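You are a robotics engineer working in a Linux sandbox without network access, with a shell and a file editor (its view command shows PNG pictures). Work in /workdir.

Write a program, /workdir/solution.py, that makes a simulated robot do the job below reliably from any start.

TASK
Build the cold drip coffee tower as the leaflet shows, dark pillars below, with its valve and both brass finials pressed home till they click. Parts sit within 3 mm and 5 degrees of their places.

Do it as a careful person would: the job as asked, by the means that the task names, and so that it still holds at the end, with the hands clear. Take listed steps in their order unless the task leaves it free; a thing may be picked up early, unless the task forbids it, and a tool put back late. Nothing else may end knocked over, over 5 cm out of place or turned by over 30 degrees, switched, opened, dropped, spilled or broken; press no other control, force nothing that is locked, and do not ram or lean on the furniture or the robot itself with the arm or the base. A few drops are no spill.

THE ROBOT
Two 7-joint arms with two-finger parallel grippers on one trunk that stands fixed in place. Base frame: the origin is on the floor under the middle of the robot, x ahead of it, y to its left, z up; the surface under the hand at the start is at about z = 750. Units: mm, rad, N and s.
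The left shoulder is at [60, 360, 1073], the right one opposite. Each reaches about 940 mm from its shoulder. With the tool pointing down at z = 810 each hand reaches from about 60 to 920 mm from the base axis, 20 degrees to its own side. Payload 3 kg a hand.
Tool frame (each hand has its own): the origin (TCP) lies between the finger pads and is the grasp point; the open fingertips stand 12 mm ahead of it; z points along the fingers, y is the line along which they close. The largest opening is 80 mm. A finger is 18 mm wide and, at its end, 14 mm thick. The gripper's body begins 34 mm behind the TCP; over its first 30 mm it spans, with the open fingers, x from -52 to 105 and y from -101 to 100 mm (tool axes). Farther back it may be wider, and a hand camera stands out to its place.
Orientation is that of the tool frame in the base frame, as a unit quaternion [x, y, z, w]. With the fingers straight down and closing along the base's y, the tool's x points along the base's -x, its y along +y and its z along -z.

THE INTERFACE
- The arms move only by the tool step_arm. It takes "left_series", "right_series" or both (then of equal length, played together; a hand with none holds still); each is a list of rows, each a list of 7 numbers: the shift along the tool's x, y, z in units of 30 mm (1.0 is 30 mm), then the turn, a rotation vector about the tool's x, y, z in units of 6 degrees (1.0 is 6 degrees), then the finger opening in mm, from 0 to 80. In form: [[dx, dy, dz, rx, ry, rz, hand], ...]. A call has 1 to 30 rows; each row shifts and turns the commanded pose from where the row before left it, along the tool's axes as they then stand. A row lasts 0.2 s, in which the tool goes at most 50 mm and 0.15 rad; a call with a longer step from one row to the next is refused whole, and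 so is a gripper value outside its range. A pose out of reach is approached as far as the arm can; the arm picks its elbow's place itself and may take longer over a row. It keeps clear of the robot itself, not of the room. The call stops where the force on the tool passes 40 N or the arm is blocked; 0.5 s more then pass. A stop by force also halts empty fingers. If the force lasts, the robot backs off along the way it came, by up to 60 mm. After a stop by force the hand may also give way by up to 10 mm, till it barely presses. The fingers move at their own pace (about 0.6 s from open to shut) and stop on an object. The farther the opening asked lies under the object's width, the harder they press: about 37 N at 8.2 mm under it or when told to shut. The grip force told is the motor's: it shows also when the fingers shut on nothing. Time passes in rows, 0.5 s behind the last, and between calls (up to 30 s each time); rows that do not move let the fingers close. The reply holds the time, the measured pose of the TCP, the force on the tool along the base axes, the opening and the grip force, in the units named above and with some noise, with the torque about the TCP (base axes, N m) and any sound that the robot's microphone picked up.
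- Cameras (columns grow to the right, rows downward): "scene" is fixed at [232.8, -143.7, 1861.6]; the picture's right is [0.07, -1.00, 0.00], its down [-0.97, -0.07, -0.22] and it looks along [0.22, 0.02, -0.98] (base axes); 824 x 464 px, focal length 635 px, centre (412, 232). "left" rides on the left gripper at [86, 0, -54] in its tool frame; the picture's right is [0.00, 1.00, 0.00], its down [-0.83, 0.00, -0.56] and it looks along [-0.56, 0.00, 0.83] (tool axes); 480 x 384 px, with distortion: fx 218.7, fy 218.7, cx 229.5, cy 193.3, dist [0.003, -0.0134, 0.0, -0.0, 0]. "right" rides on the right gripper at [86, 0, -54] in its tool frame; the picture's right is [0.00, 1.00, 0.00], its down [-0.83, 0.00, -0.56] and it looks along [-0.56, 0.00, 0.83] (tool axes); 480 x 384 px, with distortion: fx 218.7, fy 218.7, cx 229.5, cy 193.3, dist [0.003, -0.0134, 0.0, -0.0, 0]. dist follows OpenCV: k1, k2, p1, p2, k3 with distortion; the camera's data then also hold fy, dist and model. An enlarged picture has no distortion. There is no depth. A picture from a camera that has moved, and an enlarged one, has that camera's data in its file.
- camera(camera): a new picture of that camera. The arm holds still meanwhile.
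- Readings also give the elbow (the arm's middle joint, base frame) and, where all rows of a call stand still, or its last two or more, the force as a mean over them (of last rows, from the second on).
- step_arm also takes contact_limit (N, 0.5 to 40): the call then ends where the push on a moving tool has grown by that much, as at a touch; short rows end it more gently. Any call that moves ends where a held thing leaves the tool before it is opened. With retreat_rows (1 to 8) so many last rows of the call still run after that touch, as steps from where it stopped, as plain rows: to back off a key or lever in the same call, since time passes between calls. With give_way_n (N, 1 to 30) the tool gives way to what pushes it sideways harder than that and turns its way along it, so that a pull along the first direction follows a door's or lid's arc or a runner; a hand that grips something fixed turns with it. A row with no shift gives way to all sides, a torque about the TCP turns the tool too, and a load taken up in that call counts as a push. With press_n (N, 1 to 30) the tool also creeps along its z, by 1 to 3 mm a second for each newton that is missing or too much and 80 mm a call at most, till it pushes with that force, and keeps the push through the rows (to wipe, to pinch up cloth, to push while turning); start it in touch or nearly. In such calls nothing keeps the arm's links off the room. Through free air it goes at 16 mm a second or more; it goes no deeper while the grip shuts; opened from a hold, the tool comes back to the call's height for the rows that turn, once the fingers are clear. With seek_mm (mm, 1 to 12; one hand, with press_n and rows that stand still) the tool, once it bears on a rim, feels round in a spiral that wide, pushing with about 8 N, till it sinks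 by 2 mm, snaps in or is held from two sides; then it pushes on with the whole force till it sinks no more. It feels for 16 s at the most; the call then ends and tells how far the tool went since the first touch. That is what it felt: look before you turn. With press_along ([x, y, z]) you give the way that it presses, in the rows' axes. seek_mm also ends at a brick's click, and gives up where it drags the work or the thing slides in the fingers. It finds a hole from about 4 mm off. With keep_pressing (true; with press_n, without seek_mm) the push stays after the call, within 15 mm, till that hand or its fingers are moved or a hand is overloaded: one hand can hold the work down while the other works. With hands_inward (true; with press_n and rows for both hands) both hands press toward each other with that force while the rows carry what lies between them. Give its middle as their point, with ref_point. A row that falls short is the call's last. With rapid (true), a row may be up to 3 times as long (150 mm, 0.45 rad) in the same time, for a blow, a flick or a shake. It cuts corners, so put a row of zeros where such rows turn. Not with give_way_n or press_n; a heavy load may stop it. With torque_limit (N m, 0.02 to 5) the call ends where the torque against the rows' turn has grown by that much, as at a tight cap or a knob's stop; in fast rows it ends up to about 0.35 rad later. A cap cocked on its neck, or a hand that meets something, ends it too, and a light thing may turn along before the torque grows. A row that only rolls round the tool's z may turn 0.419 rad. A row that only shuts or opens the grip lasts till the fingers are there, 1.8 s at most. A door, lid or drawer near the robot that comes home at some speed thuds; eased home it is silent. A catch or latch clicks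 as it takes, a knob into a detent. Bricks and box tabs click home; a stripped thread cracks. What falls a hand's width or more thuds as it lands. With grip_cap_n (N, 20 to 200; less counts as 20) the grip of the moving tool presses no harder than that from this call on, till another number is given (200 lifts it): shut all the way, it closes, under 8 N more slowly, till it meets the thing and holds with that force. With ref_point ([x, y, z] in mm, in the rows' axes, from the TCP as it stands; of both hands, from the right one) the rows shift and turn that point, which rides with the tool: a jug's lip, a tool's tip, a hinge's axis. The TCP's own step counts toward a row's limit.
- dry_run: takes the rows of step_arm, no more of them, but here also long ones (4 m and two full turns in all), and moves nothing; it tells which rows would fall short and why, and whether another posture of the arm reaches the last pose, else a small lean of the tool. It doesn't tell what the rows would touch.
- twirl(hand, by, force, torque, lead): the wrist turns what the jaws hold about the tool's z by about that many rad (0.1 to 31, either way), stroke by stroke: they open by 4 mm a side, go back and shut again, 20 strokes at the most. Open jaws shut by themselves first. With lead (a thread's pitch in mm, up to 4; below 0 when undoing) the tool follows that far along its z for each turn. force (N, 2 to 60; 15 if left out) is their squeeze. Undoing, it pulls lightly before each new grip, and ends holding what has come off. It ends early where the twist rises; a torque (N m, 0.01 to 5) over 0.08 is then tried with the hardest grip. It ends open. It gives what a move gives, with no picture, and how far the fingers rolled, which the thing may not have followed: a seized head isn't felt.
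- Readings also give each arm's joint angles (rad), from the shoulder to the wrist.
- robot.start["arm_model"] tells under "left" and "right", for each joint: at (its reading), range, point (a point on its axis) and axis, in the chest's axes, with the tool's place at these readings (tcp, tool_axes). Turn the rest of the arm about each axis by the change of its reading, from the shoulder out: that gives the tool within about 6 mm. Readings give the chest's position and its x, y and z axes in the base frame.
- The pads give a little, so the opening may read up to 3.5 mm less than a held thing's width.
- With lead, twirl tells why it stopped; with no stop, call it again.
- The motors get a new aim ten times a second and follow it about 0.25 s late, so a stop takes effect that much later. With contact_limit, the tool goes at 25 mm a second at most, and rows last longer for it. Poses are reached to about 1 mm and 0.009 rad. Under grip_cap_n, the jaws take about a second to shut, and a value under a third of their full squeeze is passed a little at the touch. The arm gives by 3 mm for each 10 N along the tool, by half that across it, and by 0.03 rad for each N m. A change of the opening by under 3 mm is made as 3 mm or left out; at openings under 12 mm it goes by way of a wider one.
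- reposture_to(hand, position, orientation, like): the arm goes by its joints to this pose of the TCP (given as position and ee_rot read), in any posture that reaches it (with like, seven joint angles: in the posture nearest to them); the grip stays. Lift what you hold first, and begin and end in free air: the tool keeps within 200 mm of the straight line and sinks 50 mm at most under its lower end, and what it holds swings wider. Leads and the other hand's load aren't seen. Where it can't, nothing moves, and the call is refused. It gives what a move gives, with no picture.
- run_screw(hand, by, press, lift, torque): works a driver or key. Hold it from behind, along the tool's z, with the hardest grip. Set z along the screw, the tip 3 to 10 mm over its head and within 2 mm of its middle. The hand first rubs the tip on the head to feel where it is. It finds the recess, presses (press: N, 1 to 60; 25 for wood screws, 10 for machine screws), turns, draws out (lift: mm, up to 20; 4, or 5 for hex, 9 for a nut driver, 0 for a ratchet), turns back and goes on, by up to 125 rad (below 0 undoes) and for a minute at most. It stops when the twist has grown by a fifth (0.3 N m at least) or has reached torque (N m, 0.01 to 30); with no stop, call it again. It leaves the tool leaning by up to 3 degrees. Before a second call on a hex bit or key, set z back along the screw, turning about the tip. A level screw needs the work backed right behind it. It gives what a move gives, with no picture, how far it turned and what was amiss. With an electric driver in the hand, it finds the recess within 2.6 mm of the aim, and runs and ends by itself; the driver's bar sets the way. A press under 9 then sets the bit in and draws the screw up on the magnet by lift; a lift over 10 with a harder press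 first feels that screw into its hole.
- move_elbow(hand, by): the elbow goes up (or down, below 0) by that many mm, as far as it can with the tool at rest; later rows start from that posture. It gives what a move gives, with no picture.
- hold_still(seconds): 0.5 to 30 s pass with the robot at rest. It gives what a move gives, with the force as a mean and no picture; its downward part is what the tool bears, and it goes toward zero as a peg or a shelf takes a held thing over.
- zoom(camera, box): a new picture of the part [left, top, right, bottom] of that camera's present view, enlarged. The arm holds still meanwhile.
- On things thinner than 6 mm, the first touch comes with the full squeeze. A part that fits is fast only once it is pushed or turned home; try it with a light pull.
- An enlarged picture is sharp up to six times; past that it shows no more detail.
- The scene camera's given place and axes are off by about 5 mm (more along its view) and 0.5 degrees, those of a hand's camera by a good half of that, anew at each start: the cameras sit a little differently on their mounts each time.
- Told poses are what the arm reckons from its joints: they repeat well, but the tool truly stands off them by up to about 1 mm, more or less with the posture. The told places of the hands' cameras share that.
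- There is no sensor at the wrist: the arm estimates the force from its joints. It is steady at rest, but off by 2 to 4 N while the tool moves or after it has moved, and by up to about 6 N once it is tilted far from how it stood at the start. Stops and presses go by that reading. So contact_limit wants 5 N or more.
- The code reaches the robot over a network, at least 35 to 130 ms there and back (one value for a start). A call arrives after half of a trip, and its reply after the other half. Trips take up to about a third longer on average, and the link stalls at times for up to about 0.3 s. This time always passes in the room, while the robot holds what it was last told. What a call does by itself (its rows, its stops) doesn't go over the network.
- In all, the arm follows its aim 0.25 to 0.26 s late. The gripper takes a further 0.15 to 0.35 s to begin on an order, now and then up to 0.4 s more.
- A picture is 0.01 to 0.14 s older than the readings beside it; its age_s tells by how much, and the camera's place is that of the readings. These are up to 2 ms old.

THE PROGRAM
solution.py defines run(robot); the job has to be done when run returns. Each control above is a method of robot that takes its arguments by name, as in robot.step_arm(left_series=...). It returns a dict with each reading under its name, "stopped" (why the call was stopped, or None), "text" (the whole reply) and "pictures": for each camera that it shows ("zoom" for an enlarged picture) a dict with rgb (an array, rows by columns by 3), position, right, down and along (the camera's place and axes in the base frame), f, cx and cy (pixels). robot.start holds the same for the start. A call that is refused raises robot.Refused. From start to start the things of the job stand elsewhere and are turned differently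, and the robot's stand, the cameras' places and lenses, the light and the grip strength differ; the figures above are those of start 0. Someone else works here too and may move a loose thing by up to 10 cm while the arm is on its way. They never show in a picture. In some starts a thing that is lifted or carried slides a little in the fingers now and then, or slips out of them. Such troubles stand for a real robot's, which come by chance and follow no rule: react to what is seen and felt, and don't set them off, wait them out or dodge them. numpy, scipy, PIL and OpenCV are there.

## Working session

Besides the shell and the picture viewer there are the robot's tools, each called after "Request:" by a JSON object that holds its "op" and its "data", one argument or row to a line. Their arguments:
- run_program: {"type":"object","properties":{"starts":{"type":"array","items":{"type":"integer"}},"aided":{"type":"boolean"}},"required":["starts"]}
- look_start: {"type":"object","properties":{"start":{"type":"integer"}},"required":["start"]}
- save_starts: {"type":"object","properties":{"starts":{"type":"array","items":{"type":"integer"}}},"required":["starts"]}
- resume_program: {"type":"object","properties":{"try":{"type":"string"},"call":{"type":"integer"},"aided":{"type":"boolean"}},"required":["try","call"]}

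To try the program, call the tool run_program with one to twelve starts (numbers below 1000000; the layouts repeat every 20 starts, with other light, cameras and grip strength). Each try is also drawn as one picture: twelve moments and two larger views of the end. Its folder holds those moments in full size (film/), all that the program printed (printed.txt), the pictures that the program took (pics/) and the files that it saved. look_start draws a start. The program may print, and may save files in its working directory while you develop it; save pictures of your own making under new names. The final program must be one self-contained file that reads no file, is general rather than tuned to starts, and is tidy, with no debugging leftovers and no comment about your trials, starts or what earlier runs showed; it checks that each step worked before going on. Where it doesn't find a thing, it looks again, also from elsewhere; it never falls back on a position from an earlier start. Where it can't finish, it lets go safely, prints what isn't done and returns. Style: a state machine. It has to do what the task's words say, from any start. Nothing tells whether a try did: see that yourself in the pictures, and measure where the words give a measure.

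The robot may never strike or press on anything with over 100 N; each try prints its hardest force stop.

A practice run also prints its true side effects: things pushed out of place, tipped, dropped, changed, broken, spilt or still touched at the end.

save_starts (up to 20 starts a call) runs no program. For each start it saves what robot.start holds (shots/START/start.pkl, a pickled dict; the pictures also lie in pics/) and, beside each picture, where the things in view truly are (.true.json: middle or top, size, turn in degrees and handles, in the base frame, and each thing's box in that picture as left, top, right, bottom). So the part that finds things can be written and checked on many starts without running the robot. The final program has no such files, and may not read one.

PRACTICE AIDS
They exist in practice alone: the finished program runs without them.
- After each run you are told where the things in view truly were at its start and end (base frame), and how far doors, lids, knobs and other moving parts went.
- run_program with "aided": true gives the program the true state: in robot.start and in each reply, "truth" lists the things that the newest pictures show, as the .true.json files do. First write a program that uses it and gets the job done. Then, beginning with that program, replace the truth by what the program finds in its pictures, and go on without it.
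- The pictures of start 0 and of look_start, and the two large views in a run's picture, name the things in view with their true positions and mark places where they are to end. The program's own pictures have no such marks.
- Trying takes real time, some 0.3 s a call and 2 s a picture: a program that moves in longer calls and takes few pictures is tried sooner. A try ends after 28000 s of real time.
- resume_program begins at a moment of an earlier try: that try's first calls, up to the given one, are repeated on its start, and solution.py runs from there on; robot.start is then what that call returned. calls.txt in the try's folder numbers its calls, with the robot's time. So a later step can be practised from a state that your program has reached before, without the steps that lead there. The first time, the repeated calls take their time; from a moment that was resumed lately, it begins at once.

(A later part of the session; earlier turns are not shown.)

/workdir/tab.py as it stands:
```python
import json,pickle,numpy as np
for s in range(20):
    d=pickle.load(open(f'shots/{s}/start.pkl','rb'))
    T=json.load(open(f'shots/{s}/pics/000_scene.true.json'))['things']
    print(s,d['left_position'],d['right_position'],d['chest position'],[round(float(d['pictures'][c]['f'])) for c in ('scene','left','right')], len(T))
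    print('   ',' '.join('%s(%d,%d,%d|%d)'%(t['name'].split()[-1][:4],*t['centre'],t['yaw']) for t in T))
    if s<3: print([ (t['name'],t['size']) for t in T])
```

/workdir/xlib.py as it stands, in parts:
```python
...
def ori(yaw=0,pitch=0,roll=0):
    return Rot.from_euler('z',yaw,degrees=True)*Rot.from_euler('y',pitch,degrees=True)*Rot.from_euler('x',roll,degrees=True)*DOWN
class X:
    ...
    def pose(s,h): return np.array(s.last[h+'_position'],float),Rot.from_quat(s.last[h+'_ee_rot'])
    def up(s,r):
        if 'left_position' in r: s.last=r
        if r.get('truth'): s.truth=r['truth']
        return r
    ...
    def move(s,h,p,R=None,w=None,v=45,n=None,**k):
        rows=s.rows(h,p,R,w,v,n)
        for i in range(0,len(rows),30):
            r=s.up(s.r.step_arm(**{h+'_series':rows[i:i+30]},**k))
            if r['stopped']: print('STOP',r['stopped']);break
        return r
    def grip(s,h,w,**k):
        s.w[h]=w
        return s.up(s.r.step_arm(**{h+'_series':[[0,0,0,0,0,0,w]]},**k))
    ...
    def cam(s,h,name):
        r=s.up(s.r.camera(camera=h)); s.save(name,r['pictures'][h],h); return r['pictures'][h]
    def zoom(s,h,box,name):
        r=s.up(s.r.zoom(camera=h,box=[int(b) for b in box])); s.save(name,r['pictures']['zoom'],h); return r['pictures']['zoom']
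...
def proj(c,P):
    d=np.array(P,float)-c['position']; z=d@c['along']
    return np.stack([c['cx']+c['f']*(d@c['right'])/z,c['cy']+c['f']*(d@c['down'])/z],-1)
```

```bash
cd /workdir; ls runs/003_start0 runs/003_start0/*/; cat > mont.py <<'E'
import sys,cv2,numpy as np
# mont.py out cols scale rot files...
out,cols,sc,rot=sys.argv[1],int(sys.argv[2]),float(sys.argv[3]),int(sys.argv[4])
ims=[]
for f in sys.argv[5:]:
    im=cv2.imread(f)
    if rot: im=im[::-1,::-1]
    im=cv2.resize(im,None,fx=sc,fy=sc,interpolation=cv2.INTER_AREA if sc<1 else cv2.INTER_CUBIC)
    cv2.putText(im,f.split('/')[-1][:-4],(3,12),0,0.45,(0,0,255),1)
    ims.append(im)
h=max(i.shape[0] for i in ims);w=max(i.shape[1] for i in ims)
W=np.zeros((h*((len(ims)+cols-1)//cols),w*cols,3),np.uint8)
for k,im in enumerate(ims): W[k//cols*h:k//cols*h+im.shape[0],k%cols*w:k%cols*w+im.shape[1]]=im
cv2.imwrite(out,W)
E
cd runs/003_start0; python3 ../../mont.py ../../v/a.png 3 1.2 1 leaf21.png leaf11.png leaf01.png leaf20.png leaf10.png leaf00.png leaf.png
```

```text
runs/003_start0:
calls.txt
film
film.png
leaf.pkl
leaf.png
leaf00.pkl
leaf00.png
leaf01.pkl
leaf01.png
leaf10.pkl
leaf10.png
leaf11.pkl
leaf11.png
leaf20.pkl
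leaf20.png
leaf21.pkl
leaf21.png
pics
printed.txt
solution.py

runs/003_start0/film/:
00_0s.png
01_0s.png
02_0s.png
03_0s.png
04_0s.png
05_0s.png
06_5s.png
07_5s.png
08_5s.png
09_5s.png
10_5s.png
11_5s.png

runs/003_start0/pics/:
000_left.json
000_left.png
000_right.json
000_right.png
000_scene.json
000_scene.png
003_left.json
003_left.png
004_zoom.json
004_zoom.png
005_zoom.json
005_zoom.png
006_zoom.json
006_zoom.png
007_zoom.json
007_zoom.png
008_zoom.json
008_zoom.png
009_zoom.json
009_zoom.png
```

View /workdir/v/a.png

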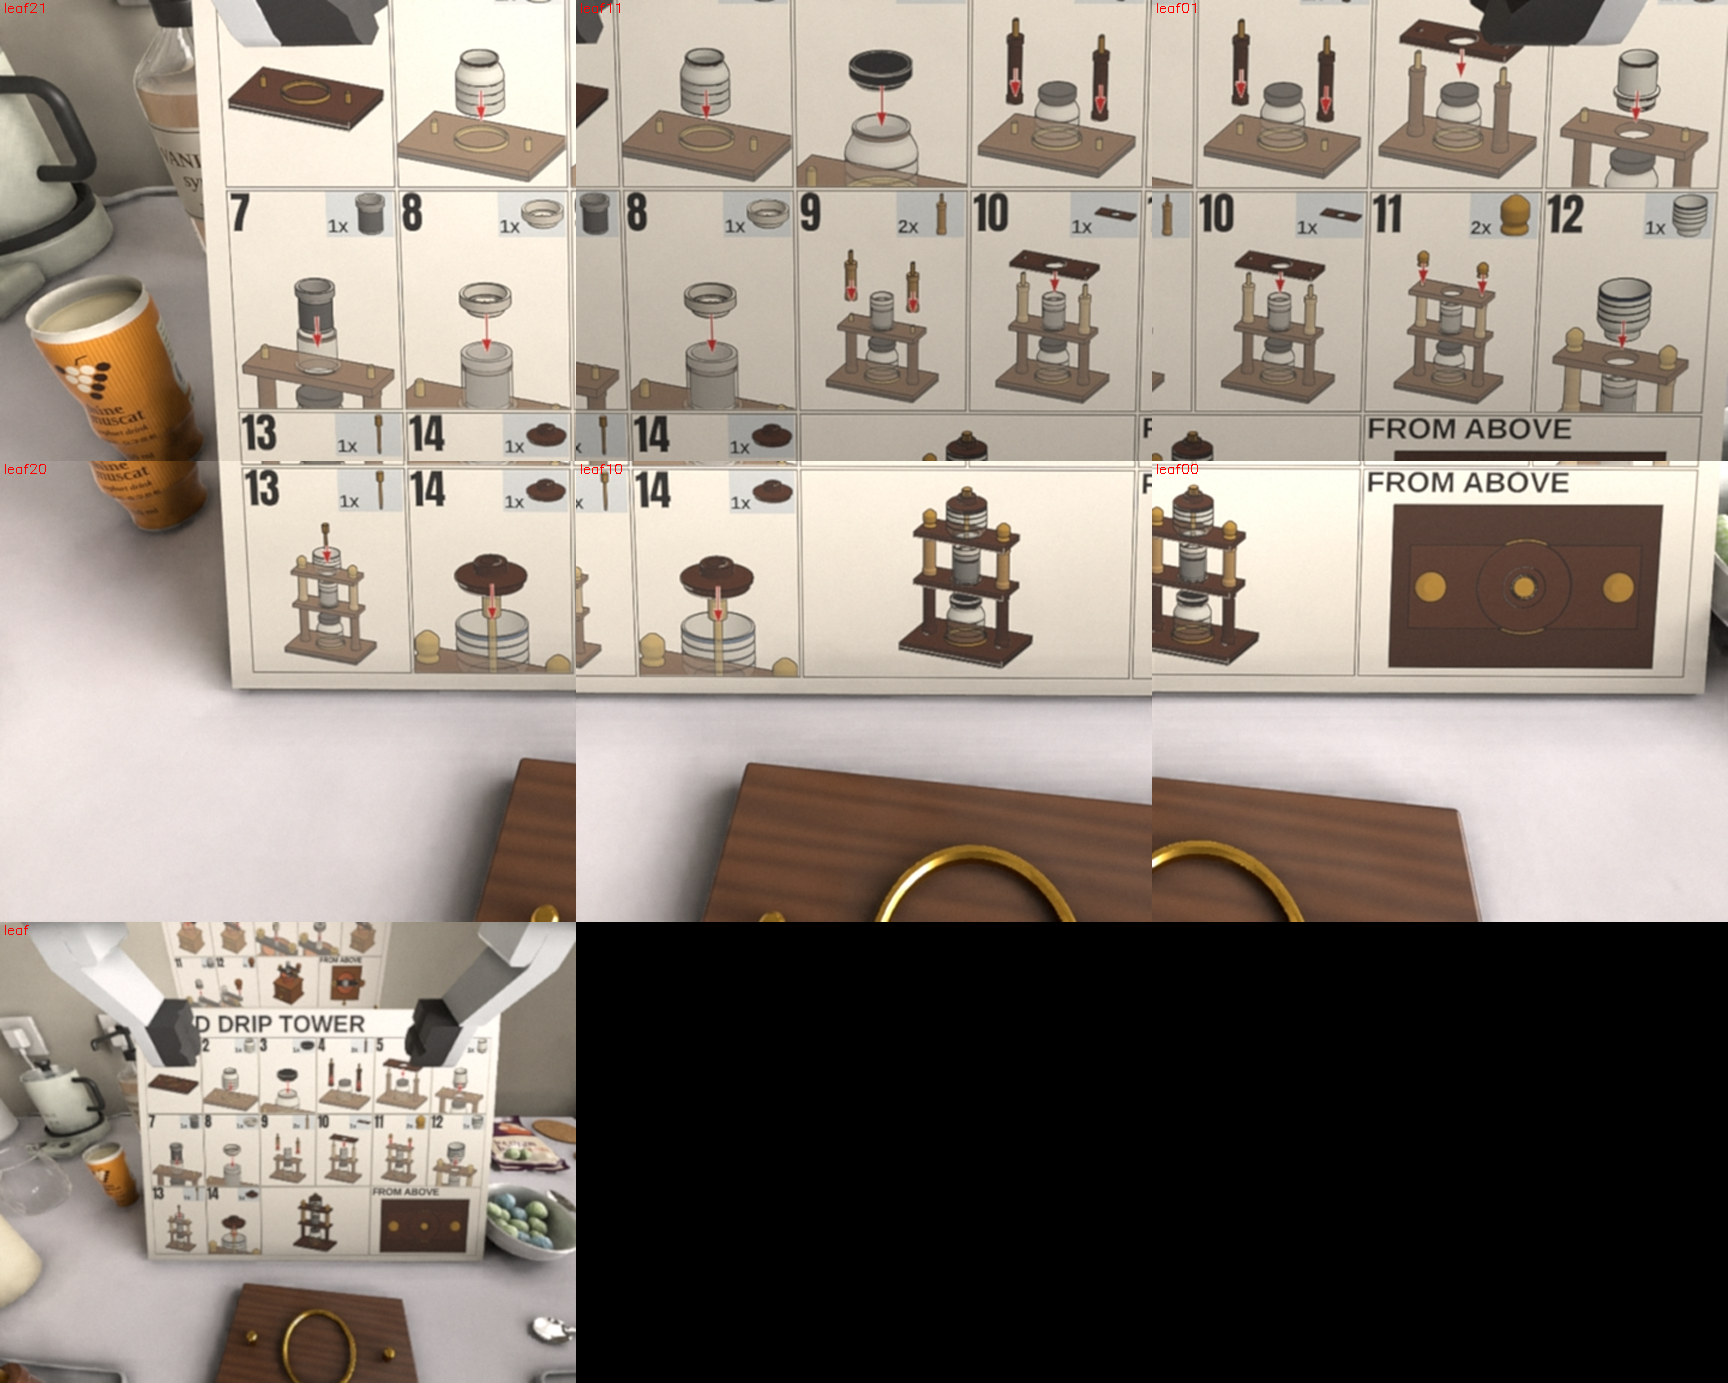

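```bash
cd /workdir; cat >> xlib.py <<'E'
CAMP=np.array([86,0,-54.5])
def campose(x,h,c,R):
    return x.move(h,np.array(c,float)-R.apply(CAMP),R)
def zoomat(x,h,c,P,size,name):
    u,v=proj(c,P); d=(np.array(P)-c['position'])@c['along']; r=max(32,c['f']*size/d/2)
    b=np.array([u-r*1.25,v-r,u+r*1.25,v+r])
    if u<0 or v<0 or u>480 or v>384: print('out',name); return
    b[[0,2]]-=min(0,b[0])+max(0,b[2]-480); b[[1,3]]-=min(0,b[1])+max(0,b[3]-384)
    return x.zoom(h,b,name)
E
cat xlib.py > solution.py; cat >> solution.py <<'E'
def run(robot):
    x=X(robot)
    T=robot.start['truth']
    g=lambda n,i=0: np.array([t for t in T if n in t['name']][i]['centre'])
    sp=g('spreader'); valve=sp+[-4,70,30]
    R=ori(0,-56)
    x.move('left',[500,250,1000],R)
    campose(x,'left',[390,245,800],R); c=x.cam('left','L0')
    for n,P,s in (('valve',valve,110),('fin',g('finial',1),40),('spre',sp,50),('pale',g('pale'),120),('dark',g('dark'),140),('deck',g('deck',1),130)):
        zoomat(x,'left',c,P,s,'s_'+n)
    x.move('left',[480,250,1000],R)
    x.move('left',[480,0,1000],R)
    campose(x,'left',[520,-20,800],R); c=x.cam('left','L1')
    zoomat(x,'left',c,g('foot'),140,'s_foot')
    x.move('left',[500,250,1050],R)
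    R2=ori(0,34)
    for n,P,s in (('valve',valve+[0,-20,0],80),('fin',g('finial',1),40),('spre',sp,50),('pale',g('pale')+[0,0,40],50),('deck',g('deck',1),130)):
        campose(x,'left',[P[0],P[1],1000],R2); c=x.cam('left','L2')
        zoomat(x,'left',c,P,s,'t_'+n)
    x.move('left',[500,300,1050],ori())
    x.move('right',[500,-290,1000],R)
    campose(x,'right',[420,-285,800],R); c=x.cam('right','R0')
    for n,s in (('carafe',80),('catcher',50),('cylinder',70),('filter',60),('tank',80),('cover',60)):
        zoomat(x,'right',c,g(n),s,'s_'+n)
    campose(x,'right',[420,-400,800],R); c=x.cam('right','R1')
    for n,s in (('water tank',80),('cover',60),('cylinder',70)):
        zoomat(x,'right',c,g(n),s,'s2_'+n[-4:])
    x.move('right',[500,-290,1050],R)
    for n,s in (('carafe',80),('catcher',60),('cylinder',70),('filter',60),('water tank',80),('cover',70),('foot',150)):
        P=g(n)
        campose(x,'right',[P[0],P[1],1000],R2); c=x.cam('right','R2')
        zoomat(x,'right',c,P,s,'t_'+n[-4:])
    print([t for t in x.truth if 'valve' in t['name'] or 'tray' in t['name'] or 'leaf' in t['name']])
E
```

```text
(no output)
```

Request:
{"op": "run_program", "data": {
  "starts": [12],
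  "aided": true
}}

```text
start 12: the program ran to its end; ended at 56 s after 65 calls; force stops 0; side effects: none; picture: runs/004_start12/film.png
truly, at the start (base frame, mm): drip tower foot middle [711.0, -49.0, 766.0], turned -104.0 degrees; tower deck middle [644.0, 325.0, 766.0], turned -87.0 degrees; tower deck middle [560.0, 320.0, 766.0], turned -87.0 degrees; long dark pillar middle [654.0, 209.0, 812.0], turned -87.0 degrees; long dark pillar middle [658.0, 145.0, 812.0], turned -87.0 degrees; short pale pillar middle [588.0, 205.0, 802.0], turned -87.0 degrees; short pale pillar middle [592.0, 142.0, 802.0], turned -87.0 degrees; white drip spreader middle [518.0, 141.0, 762.0], turned -87.0 degrees; glass carafe middle [635.0, -235.0, 786.0], turned -91.0 degrees; black drip catcher middle [531.0, -233.0, 762.0], turned -91.0 degrees; glass brew cylinder middle [634.0, -335.0, 782.0], turned -91.0 degrees; steel coffee filter middle [530.0, -333.0, 778.0], turned -91.0 degrees; glass water tank middle [632.0, -439.0, 785.0], turned -91.0 degrees; wooden tank cover middle [528.0, -437.0, 765.0], turned -91.0 degrees; brass finial middle [491.0, 366.0, 767.0], turned -87.0 degrees; brass finial middle [495.0, 304.0, 767.0], turned -87.0 degrees
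truly, at the end (base frame, mm): drip tower foot middle [711.0, -49.0, 766.0], turned -104.0 degrees; tower deck middle [644.0, 325.0, 766.0], turned -87.0 degrees; tower deck middle [560.0, 320.0, 766.0], turned -87.0 degrees; long dark pillar middle [654.0, 209.0, 812.0], turned -87.0 degrees; long dark pillar middle [658.0, 145.0, 812.0], turned -87.0 degrees; short pale pillar middle [588.0, 205.0, 802.0], turned -87.0 degrees; short pale pillar middle [592.0, 142.0, 802.0], turned -87.0 degrees; white drip spreader middle [518.0, 141.0, 762.0], turned -87.0 degrees; glass carafe middle [635.0, -235.0, 786.0], turned -91.0 degrees; black drip catcher middle [531.0, -233.0, 762.0], turned -91.0 degrees; glass brew cylinder middle [634.0, -335.0, 782.0], turned -91.0 degrees; steel coffee filter middle [530.0, -333.0, 778.0], turned -91.0 degrees; glass water tank middle [632.0, -439.0, 785.0], turned -91.0 degrees; wooden tank cover middle [528.0, -437.0, 765.0], turned -91.0 degrees; brass finial middle [491.0, 366.0, 767.0], turned -87.0 degrees; brass finial middle [495.0, 304.0, 767.0], turned -87.0 degrees
out s_cover
out s2_over
[]
```

```bash
cd /workdir/runs/004_start12; ls *.png; python3 ../../mont.py ../../v/a.png 4 1 1 s_*.png s2_*.png R1.png;  python3 ../../mont.py ../../v/b.png 4 1 1 t_*.png
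```

```text
L0.png
L1.png
L2.png
R0.png
R1.png
R2.png
film.png
s2_nder.png
s2_tank.png
s_carafe.png
s_catcher.png
s_cylinder.png
s_dark.png
s_deck.png
s_filter.png
s_fin.png
s_foot.png
s_pale.png
s_spre.png
s_tank.png
s_valve.png
t_cher.png
t_deck.png
t_fin.png
t_foot.png
t_lter.png
t_nder.png
t_over.png
t_pale.png
t_rafe.png
t_spre.png
t_tank.png
t_valve.png
```

View /workdir/v/a.png

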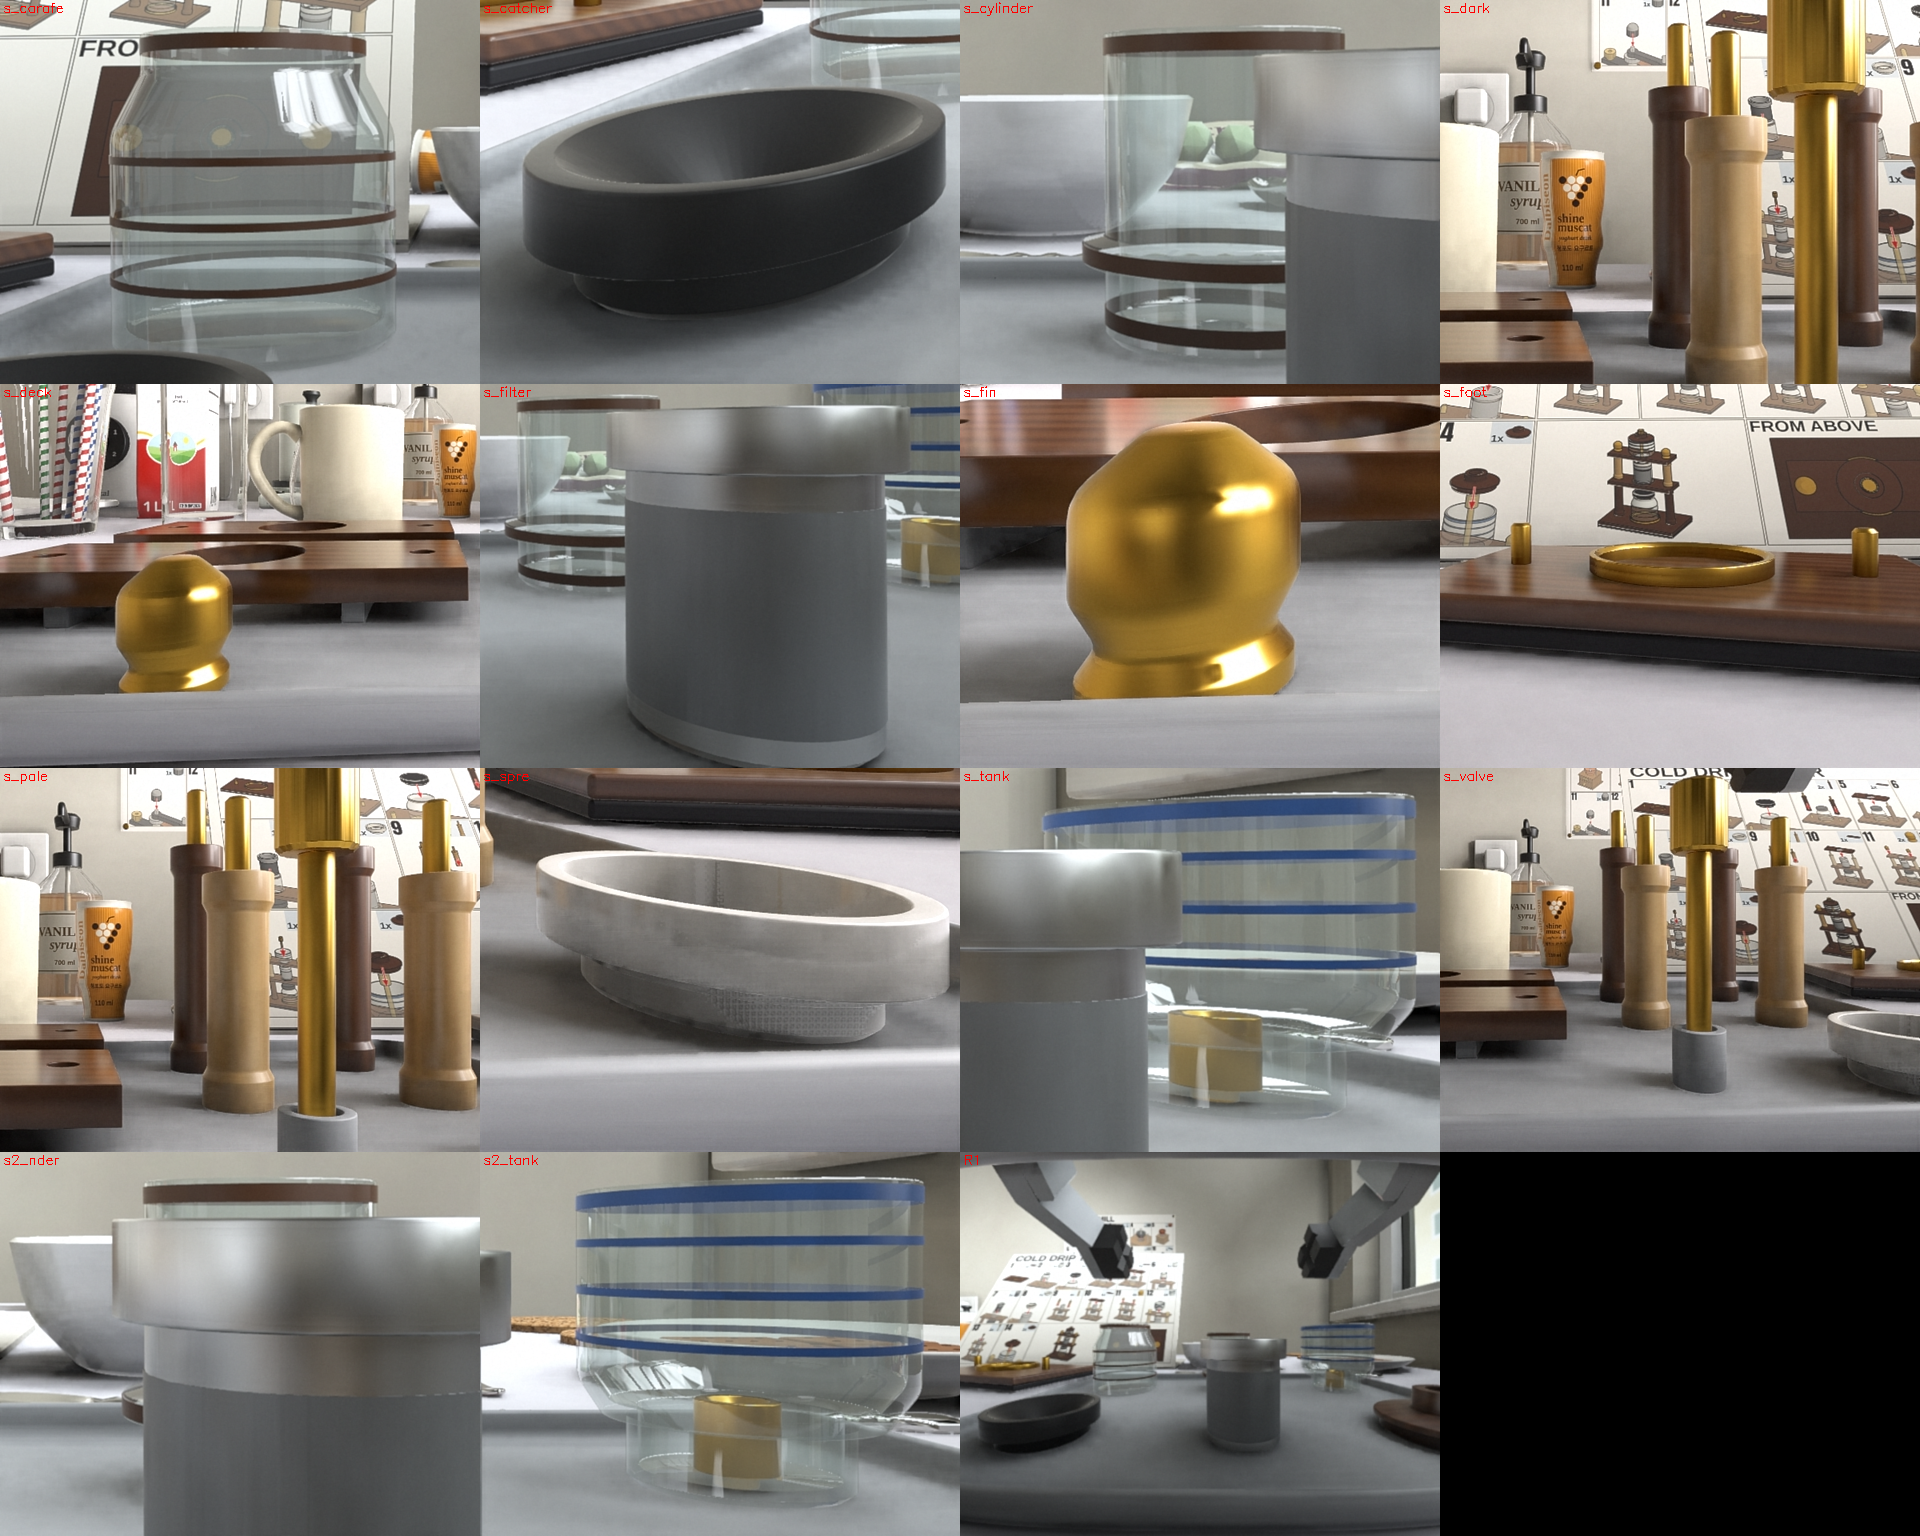

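View /workdir/v/b.png

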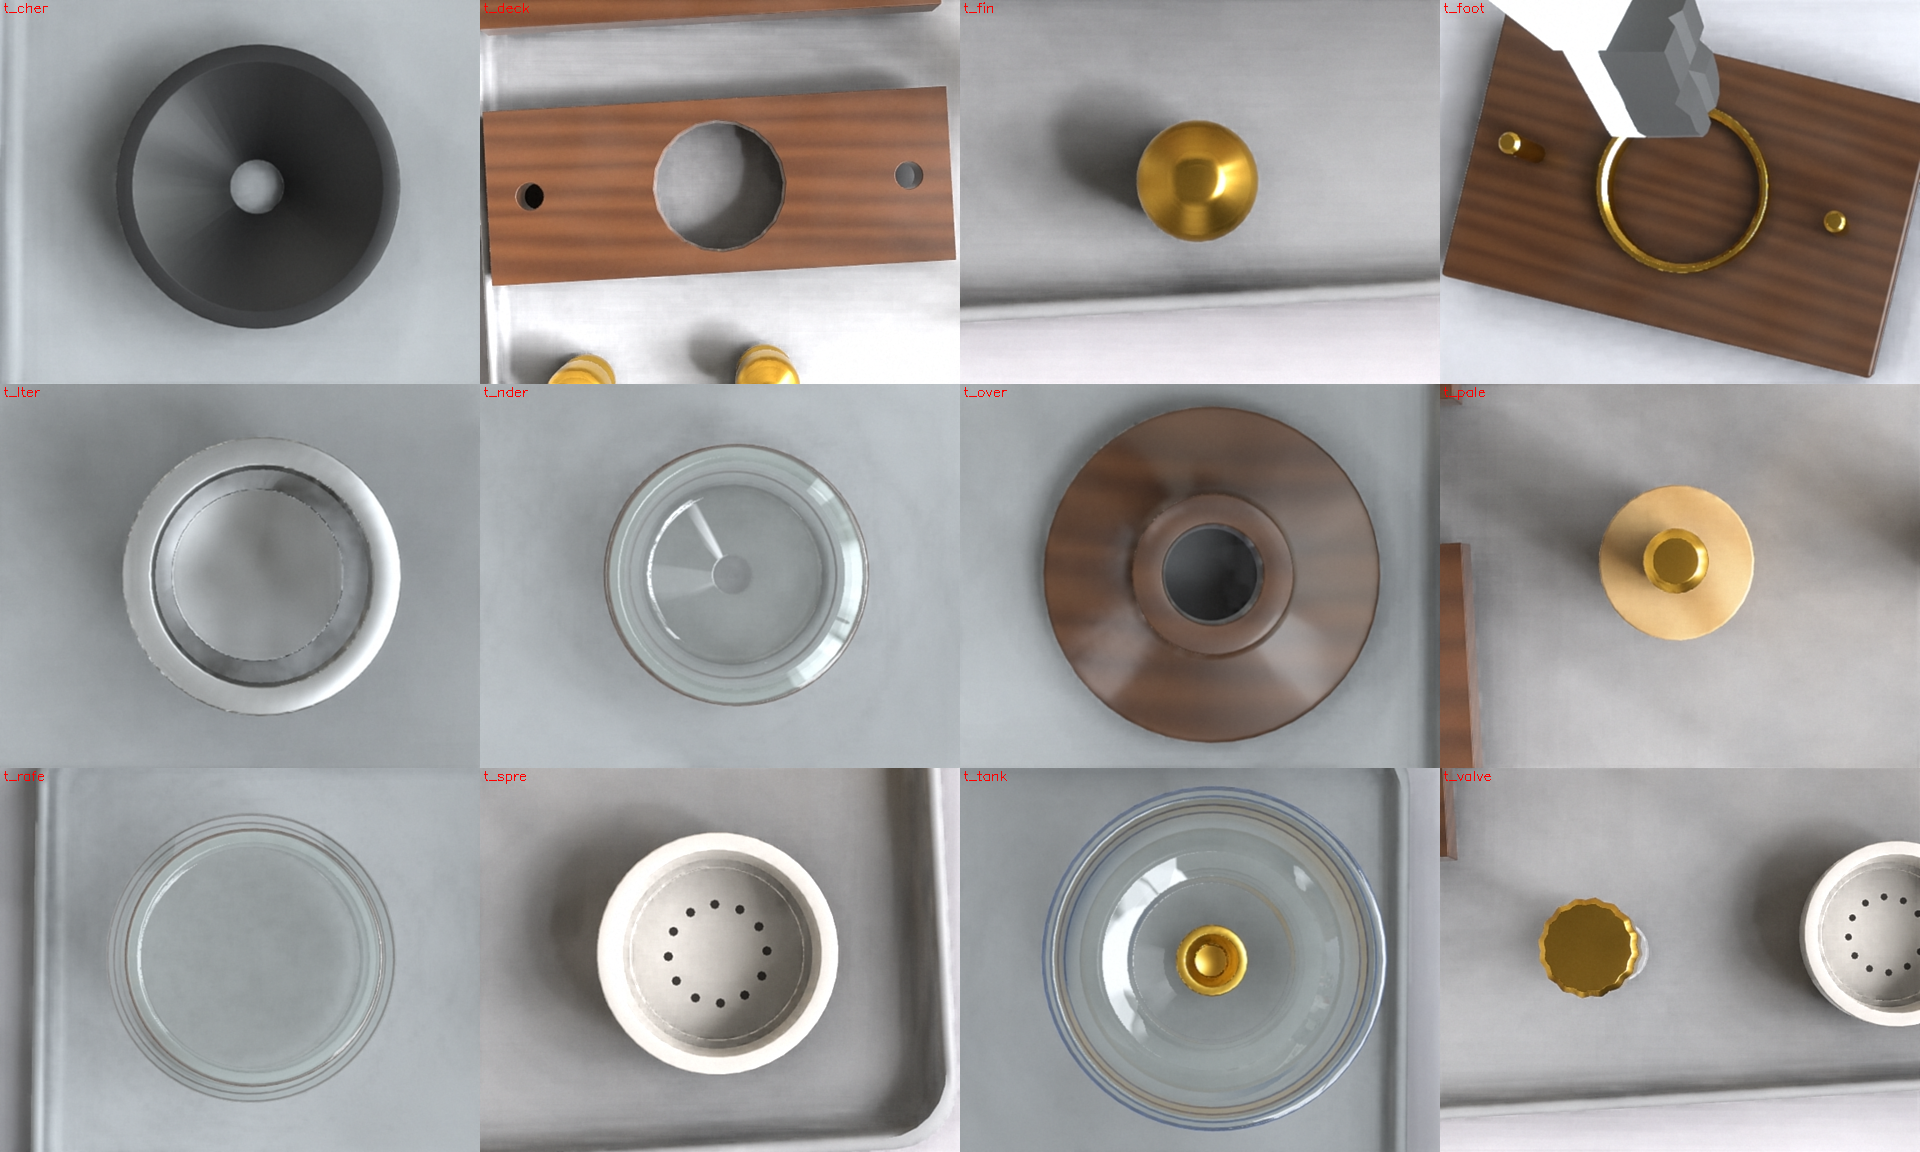

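```bash
cd /workdir
cat xlib.py > solution.py; cat >> solution.py <<'E'
def run(robot):
    x=X(robot)
    T=robot.start['truth']
    g=lambda n,i=0: np.array([t for t in T if n in t['name']][i]['centre'])
    seen={}
    def note():
        for t in x.truth: seen[(t['name'],tuple(t['centre']))]=t
    F=g('foot')
    def view(h,P,yaw,pitch,d,size,name):
        R=ori(yaw,pitch); ax=R.apply([-0.562,0,0.827])
        r=campose(x,h,np.array(P)-d*ax,R)
        p,Rr=x.pose(h)
        e=np.array(P)-d*ax-R.apply(CAMP)-p
        if np.linalg.norm(e)>1.5: print(name,'err',e.round(1),(R.inv()*Rr).as_rotvec().round(3))
        x.up(robot.hold_still(seconds=0.5))
        hh=max(32,218.7*size/d/2)
        x.zoom(h,[230-hh*1.25,193-hh,230+hh*1.25,193+hh],name); note()
    x.move('right',[420,-450,1100])
    for h,o in (('left','right'),('right','left')):
        s=1 if h=='left' else -1
        x.move(h,[F[0],F[1],1000],ori())
        k=0
        for yaw,pitch,d in ((0,0,200),(-50,0,200),(-100,0,200),(40,0,200),(0,0,300),(-80,0,300),(0,20,220),(-60,20,220),(0,-20,220),(-60,-20,220),(30,-20,220)):
            view(h,F,yaw*s,pitch,d,130,f'{h}_foot_{k}'); k+=1
        x.move(h,[F[0]-100,F[1],1050],ori())
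        if h=='left':
            L=[('valve',g('spreader')+[-3,64,36],110),('fin',g('finial',1),45),('spreader',g('spreader'),60),('pale',g('pale',1),120),('dark',g('dark',1),130),('deck',g('deck',1),140)]
        else:
            L=[(n.split()[-1],g(n),80) for n in ('carafe','catcher','cylinder','filter','water tank','cover')]
        for n,P,size in L:
            for k,(yaw,pitch,d) in enumerate(((0,0,260),(-50,0,260),(50,0,260),(0,-25,260),(25,-38,280),(-30,20,260))):
                view(h,P,yaw,pitch,d,size,f'{h}_{n}_{k}')
            x.move(h,[P[0]-50,P[1],1000],ori())
        x.move(h,[500,s*350,1150],ori()); x.cam(h,h+'_wide'); note()
        x.move(h,[420,s*450,1100],ori())
    for t in seen.values():
        if t['name'] not in [q['name'] for q in T]: print(t['name'],t['centre'],t['size'],t['yaw'])
    h='left'
    p,R=x.pose(h); print(p)
    for k in range(4):
        r=x.up(robot.step_arm(left_series=[[0,0,0,0,0,0,80]])); print('still',r['left_position'],r['left_ee_rot'],r['left_force'])
    for d in (0.3,0.3,0.3,0.3,-0.3,-0.3,-0.3,1,1,-1,-1,30,-30):
        r=x.up(robot.step_arm(left_series=[[d/30,0,0,0,0,0,80]])); print(d,r['t'],r['left_position'],r['left_ee_rot'],r['left_force'])
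    r=x.up(robot.hold_still(seconds=1));print(r['t'],r['left_position'],r['left_ee_rot'],r['left_force'])
    x.grip(h,20); x.cam(h,'fing20');x.zoom(h,[150,230,310,358],'fing20z'); x.grip(h,80);x.zoom(h,[70,230,230,358],'fing80z')
    x.move('right',[420,-150,1000],ori(0,0))
    x.move('left',[420,150,1080],ori(-90,-56)); c=x.cam('left','other')
    zoomat(x,'left',c,[420,-150,1050],240,'otherz')
    x.move('right',[420,-150,1000],ori(90,0))
    c=x.cam('left','other')
    zoomat(x,'left',c,[420,-150,1050],240,'otherz2')
    zoomat(x,'left',c,[420,-150,1020],100,'otherz3')
E
```

```text
(no output)
```

Request:
{"op": "run_program", "data": {
  "starts": [0],
  "aided": true
}}

```text
start 0: the program ran to its end; ended at 344 s after 336 calls; force stops 0; side effects: none; picture: runs/005_start0/film.png
truly, at the start (base frame, mm): drip tower foot middle [611.0, -44.0, 766.0], turned -96.0 degrees; tower deck middle [561.0, 345.0, 766.0], turned -91.0 degrees; tower deck middle [477.0, 346.0, 766.0], turned -91.0 degrees; long dark pillar middle [563.0, 228.0, 812.0], turned -91.0 degrees; long dark pillar middle [562.0, 165.0, 812.0], turned -91.0 degrees; short pale pillar middle [497.0, 230.0, 802.0], turned -91.0 degrees; short pale pillar middle [496.0, 166.0, 802.0], turned -91.0 degrees; white drip spreader middle [422.0, 171.0, 762.0], turned -91.0 degrees; glass carafe middle [539.0, -288.0, 786.0], turned -92.0 degrees; black drip catcher middle [435.0, -284.0, 762.0], turned -92.0 degrees; glass brew cylinder middle [535.0, -388.0, 782.0], turned -92.0 degrees; steel coffee filter middle [431.0, -384.0, 778.0], turned -92.0 degrees; glass water tank middle [531.0, -492.0, 785.0], turned -92.0 degrees; wooden tank cover middle [427.0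, -488.0, 765.0], turned -92.0 degrees; brass finial middle [412.0, 397.0, 767.0], turned -91.0 degrees; brass finial middle [411.0, 335.0, 767.0], turned -91.0 degrees
truly, at the end (base frame, mm): drip tower foot middle [611.0, -44.0, 766.0], turned -96.0 degrees; tower deck middle [561.0, 345.0, 766.0], turned -91.0 degrees; tower deck middle [477.0, 346.0, 766.0], turned -91.0 degrees; long dark pillar middle [563.0, 228.0, 812.0], turned -91.0 degrees; long dark pillar middle [562.0, 165.0, 812.0], turned -91.0 degrees; short pale pillar middle [497.0, 230.0, 802.0], turned -91.0 degrees; short pale pillar middle [496.0, 166.0, 802.0], turned -91.0 degrees; white drip spreader middle [422.0, 171.0, 762.0], turned -91.0 degrees; glass carafe middle [539.0, -288.0, 786.0], turned -92.0 degrees; black drip catcher middle [435.0, -284.0, 762.0], turned -92.0 degrees; glass brew cylinder middle [535.0, -388.0, 782.0], turned -92.0 degrees; steel coffee filter middle [431.0, -384.0, 778.0], turned -92.0 degrees; glass water tank middle [531.0, -492.0, 785.0], turned -92.0 degrees; wooden tank cover middle [427.0, -488.0, 765.0], turned -92.0 degrees; brass drip valve middle [424.0, 235.0, 797.0], turned -91.0 degrees; right tower tray middle [483.0, -386.0, 756.0], turned -92.0 degrees
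er_2 err [ 94.3 -95.4  34.3] [ 0.056 -0.192  0.661]
right_cylinder_4 err [-25.5 -63.4 -22.2] [0.209 0.205 0.349]
right_cylinder_5 err [120.5   6.8  52.1] [-0.038 -0.761 -0.556]
right_filter_0 err [-64.    8.2   6.1] [-0.01  -0.297 -0.008]
right_filter_1 err [-41.7  53.3   7.1] [-0.134 -0.267 -0.866]
right_filter_2 err [-28.4 -23.2   5.8] [ 0.098 -0.196  0.557]
right_filter_3 err [-19.1   3.7  -7.2] [-0.011  0.046 -0.059]
right_filter_4 err [-46.8 -64.9 -31.6] [0.202 0.274 0.323]
right_filter_5 err [76.5  5.1 33.6] [-0.007 -0.547 -0.446]
right_tank_0 err [114.7 -99.7  29.7] [-0.03  -0.217  0.078]
right_tank_1 err [134.4 -53.1  30. ] [-0.12  -0.189 -0.783]
right_tank_2 err [ 112.9 -121.3   27.1] [ 0.056 -0.183  0.796]
right_tank_5 err [93.2 44.1 47.2] [-0.109 -0.59  -0.627]
right_cover_0 err [-65.   44.9  14.5] [-0.129 -0.297 -0.072]
right_cover_1 err [-41.2  89.4  14.3] [-0.256 -0.219 -0.919]
right_cover_2 err [-34.9  -3.7  14.7] [ 0.008 -0.288  0.702]
right_cover_3 err [-9.6  4.7 -2.1] [-0.01   0.011 -0.016]
right_cover_5 err [79.2 38.1 40.6] [-0.087 -0.502 -0.523]
[ 420.3  449.7 1099.1]
still [420.3, 449.6, 1099.1] [0.003, 1.0, -0.001, -0.001] [0.9, 1.6, -1.6]
still [420.3, 449.6, 1099.1] [0.003, 1.0, -0.001, -0.001] [1.0, 1.5, -1.6]
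still [420.3, 449.6, 1099.1] [0.003, 1.0, -0.001, -0.001] [1.0, 1.6, -1.6]
still [420.3, 449.6, 1099.1] [0.003, 1.0, -0.001, -0.001] [0.8, 1.6, -1.6]
0.3 323.4 [420.3, 449.6, 1099.1] [0.003, 1.0, -0.001, -0.001] [0.9, 1.7, -1.5]
0.3 324.2 [420.3, 449.6, 1099.1] [0.003, 1.0, -0.001, -0.001] [0.8, 1.5, -1.5]
0.3 325.0 [419.3, 449.7, 1099.1] [0.003, 1.0, -0.001, -0.001] [1.5, 1.4, -1.4]
0.3 325.8 [419.3, 449.7, 1099.1] [0.003, 1.0, -0.001, -0.001] [1.2, 1.5, -1.4]
-0.3 326.6 [419.3, 449.7, 1099.0] [0.003, 1.0, -0.001, -0.001] [1.4, 1.3, -1.2]
-0.3 327.3 [419.3, 449.7, 1099.0] [0.003, 1.0, -0.001, -0.001] [1.3, 1.5, -1.3]
-0.3 328.1 [420.4, 449.6, 1099.2] [0.003, 1.0, -0.001, -0.001] [1.5, 1.7, -1.3]
1 328.9 [419.4, 449.8, 1099.2] [0.003, 1.0, -0.002, -0.001] [1.5, 1.7, -1.6]
1 329.7 [418.4, 449.6, 1099.2] [0.003, 1.0, -0.002, -0.001] [1.2, 1.3, -1.9]
-1 330.5 [419.5, 449.5, 1099.2] [0.003, 1.0, -0.001, -0.001] [0.5, 1.6, -2.0]
-1 331.3 [420.3, 449.4, 1099.1] [0.003, 1.0, -0.001, -0.001] [0.9, 1.9, -2.1]
30 332.1 [390.8, 450.3, 1099.0] [0.003, 1.0, -0.002, 0.0] [0.7, 2.6, -0.2]
-30 332.9 [420.3, 449.2, 1099.4] [0.002, 1.0, -0.002, -0.001] [0.1, 1.9, -0.9]
334.5 [420.0, 449.7, 1099.4] [0.002, 1.0, -0.002, 0.001] [-0.5, 2.8, -0.6]
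```

```bash
cd /workdir/runs/005_start0; grep -v '^still\|^right_[cft]' printed.txt | head -70 | cut -c1-150;  grep  '^right_[cf]' printed.txt | head -20; head -5 calls.txt | cut -c1-300; python3 ../../mont.py ../../v/a.png 3 1 1 fing20z.png fing80z.png other.png otherz.png otherz2.png otherz3.png
```

```text
left_valve_0 err [-0.6  0.7  1.5] [0.008 0.002 0.002]
left_valve_3 err [-34.1  18.  -16. ] [-0.076  0.163 -0.352]
left_valve_4 err [-60.7 -50.8 -39.5] [0.084 0.395 0.048]
left_fin_3 err [-53.8  29.9 -25.7] [-0.122  0.258 -0.55 ]
left_fin_4 err [-80.  -39.9 -49.3] [-0.009  0.499 -0.132]
left_spreader_0 err [ 1.6 -0.3  0.7] [-0.006  0.004  0.002]
left_spreader_3 err [-2.7  1.3 -1.7] [-0.01   0.017 -0.026]
left_dark_5 err [ 1.3 -0.3 -0.8] [ 0.001 -0.002  0.004]
left_deck_3 err [-19.8   9.7  -7.8] [-0.034  0.095 -0.19 ]
left_deck_4 err [-47.1 -58.  -31.8] [0.142 0.319 0.193]
[ 420.3  449.7 1099.1]
0.3 323.4 [420.3, 449.6, 1099.1] [0.003, 1.0, -0.001, -0.001] [0.9, 1.7, -1.5]
0.3 324.2 [420.3, 449.6, 1099.1] [0.003, 1.0, -0.001, -0.001] [0.8, 1.5, -1.5]
0.3 325.0 [419.3, 449.7, 1099.1] [0.003, 1.0, -0.001, -0.001] [1.5, 1.4, -1.4]
0.3 325.8 [419.3, 449.7, 1099.1] [0.003, 1.0, -0.001, -0.001] [1.2, 1.5, -1.4]
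-0.3 326.6 [419.3, 449.7, 1099.0] [0.003, 1.0, -0.001, -0.001] [1.4, 1.3, -1.2]
-0.3 327.3 [419.3, 449.7, 1099.0] [0.003, 1.0, -0.001, -0.001] [1.3, 1.5, -1.3]
-0.3 328.1 [420.4, 449.6, 1099.2] [0.003, 1.0, -0.001, -0.001] [1.5, 1.7, -1.3]
1 328.9 [419.4, 449.8, 1099.2] [0.003, 1.0, -0.002, -0.001] [1.5, 1.7, -1.6]
1 329.7 [418.4, 449.6, 1099.2] [0.003, 1.0, -0.002, -0.001] [1.2, 1.3, -1.9]
-1 330.5 [419.5, 449.5, 1099.2] [0.003, 1.0, -0.001, -0.001] [0.5, 1.6, -2.0]
-1 331.3 [420.3, 449.4, 1099.1] [0.003, 1.0, -0.001, -0.001] [0.9, 1.9, -2.1]
30 332.1 [390.8, 450.3, 1099.0] [0.003, 1.0, -0.002, 0.0] [0.7, 2.6, -0.2]
-30 332.9 [420.3, 449.2, 1099.4] [0.002, 1.0, -0.002, -0.001] [0.1, 1.9, -0.9]
334.5 [420.0, 449.7, 1099.4] [0.002, 1.0, -0.002, 0.001] [-0.5, 2.8, -0.6]
right_carafe_5 err [89.4 42.6 48.1] [-0.095 -0.567 -0.592]
right_catcher_0 err [-70.8  44.4  12.7] [-0.124 -0.269 -0.04 ]
right_catcher_1 err [-47.6  88.9  13.8] [-0.233 -0.196 -0.898]
right_catcher_2 err [-40.4  -2.2  13.2] [ 0.006 -0.266  0.713]
right_catcher_3 err [-26.8   9.3  -6.9] [-0.03   0.048 -0.026]
right_catcher_4 err [-54.5 -60.5 -31.4] [0.185 0.267 0.356]
right_catcher_5 err [76.8  8.3 37.7] [-0.023 -0.587 -0.469]
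right_cylinder_0 err [111.  -88.3  45.7] [-0.044 -0.253  0.06 ]
right_cylinder_1 err [131.5 -41.5  45.9] [-0.151 -0.216 -0.808]
right_cylinder_2 err [ 94.3 -95.4  34.3] [ 0.056 -0.192  0.661]
right_cylinder_4 err [-25.5 -63.4 -22.2] [0.209 0.205 0.349]
right_cylinder_5 err [120.5   6.8  52.1] [-0.038 -0.761 -0.556]
right_filter_0 err [-64.    8.2   6.1] [-0.01  -0.297 -0.008]
right_filter_1 err [-41.7  53.3   7.1] [-0.134 -0.267 -0.866]
right_filter_2 err [-28.4 -23.2   5.8] [ 0.098 -0.196  0.557]
right_filter_3 err [-19.1   3.7  -7.2] [-0.011  0.046 -0.059]
right_filter_4 err [-46.8 -64.9 -31.6] [0.202 0.274 0.323]
right_filter_5 err [76.5  5.1 33.6] [-0.007 -0.547 -0.446]
right_cover_0 err [-65.   44.9  14.5] [-0.129 -0.297 -0.072]
right_cover_1 err [-41.2  89.4  14.3] [-0.256 -0.219 -0.919]
1 1.6 s step_arm
2 3.7 s step_arm
3 4.9 s step_arm
4 6.0 s hold_still
5 6.0 s zoom
```

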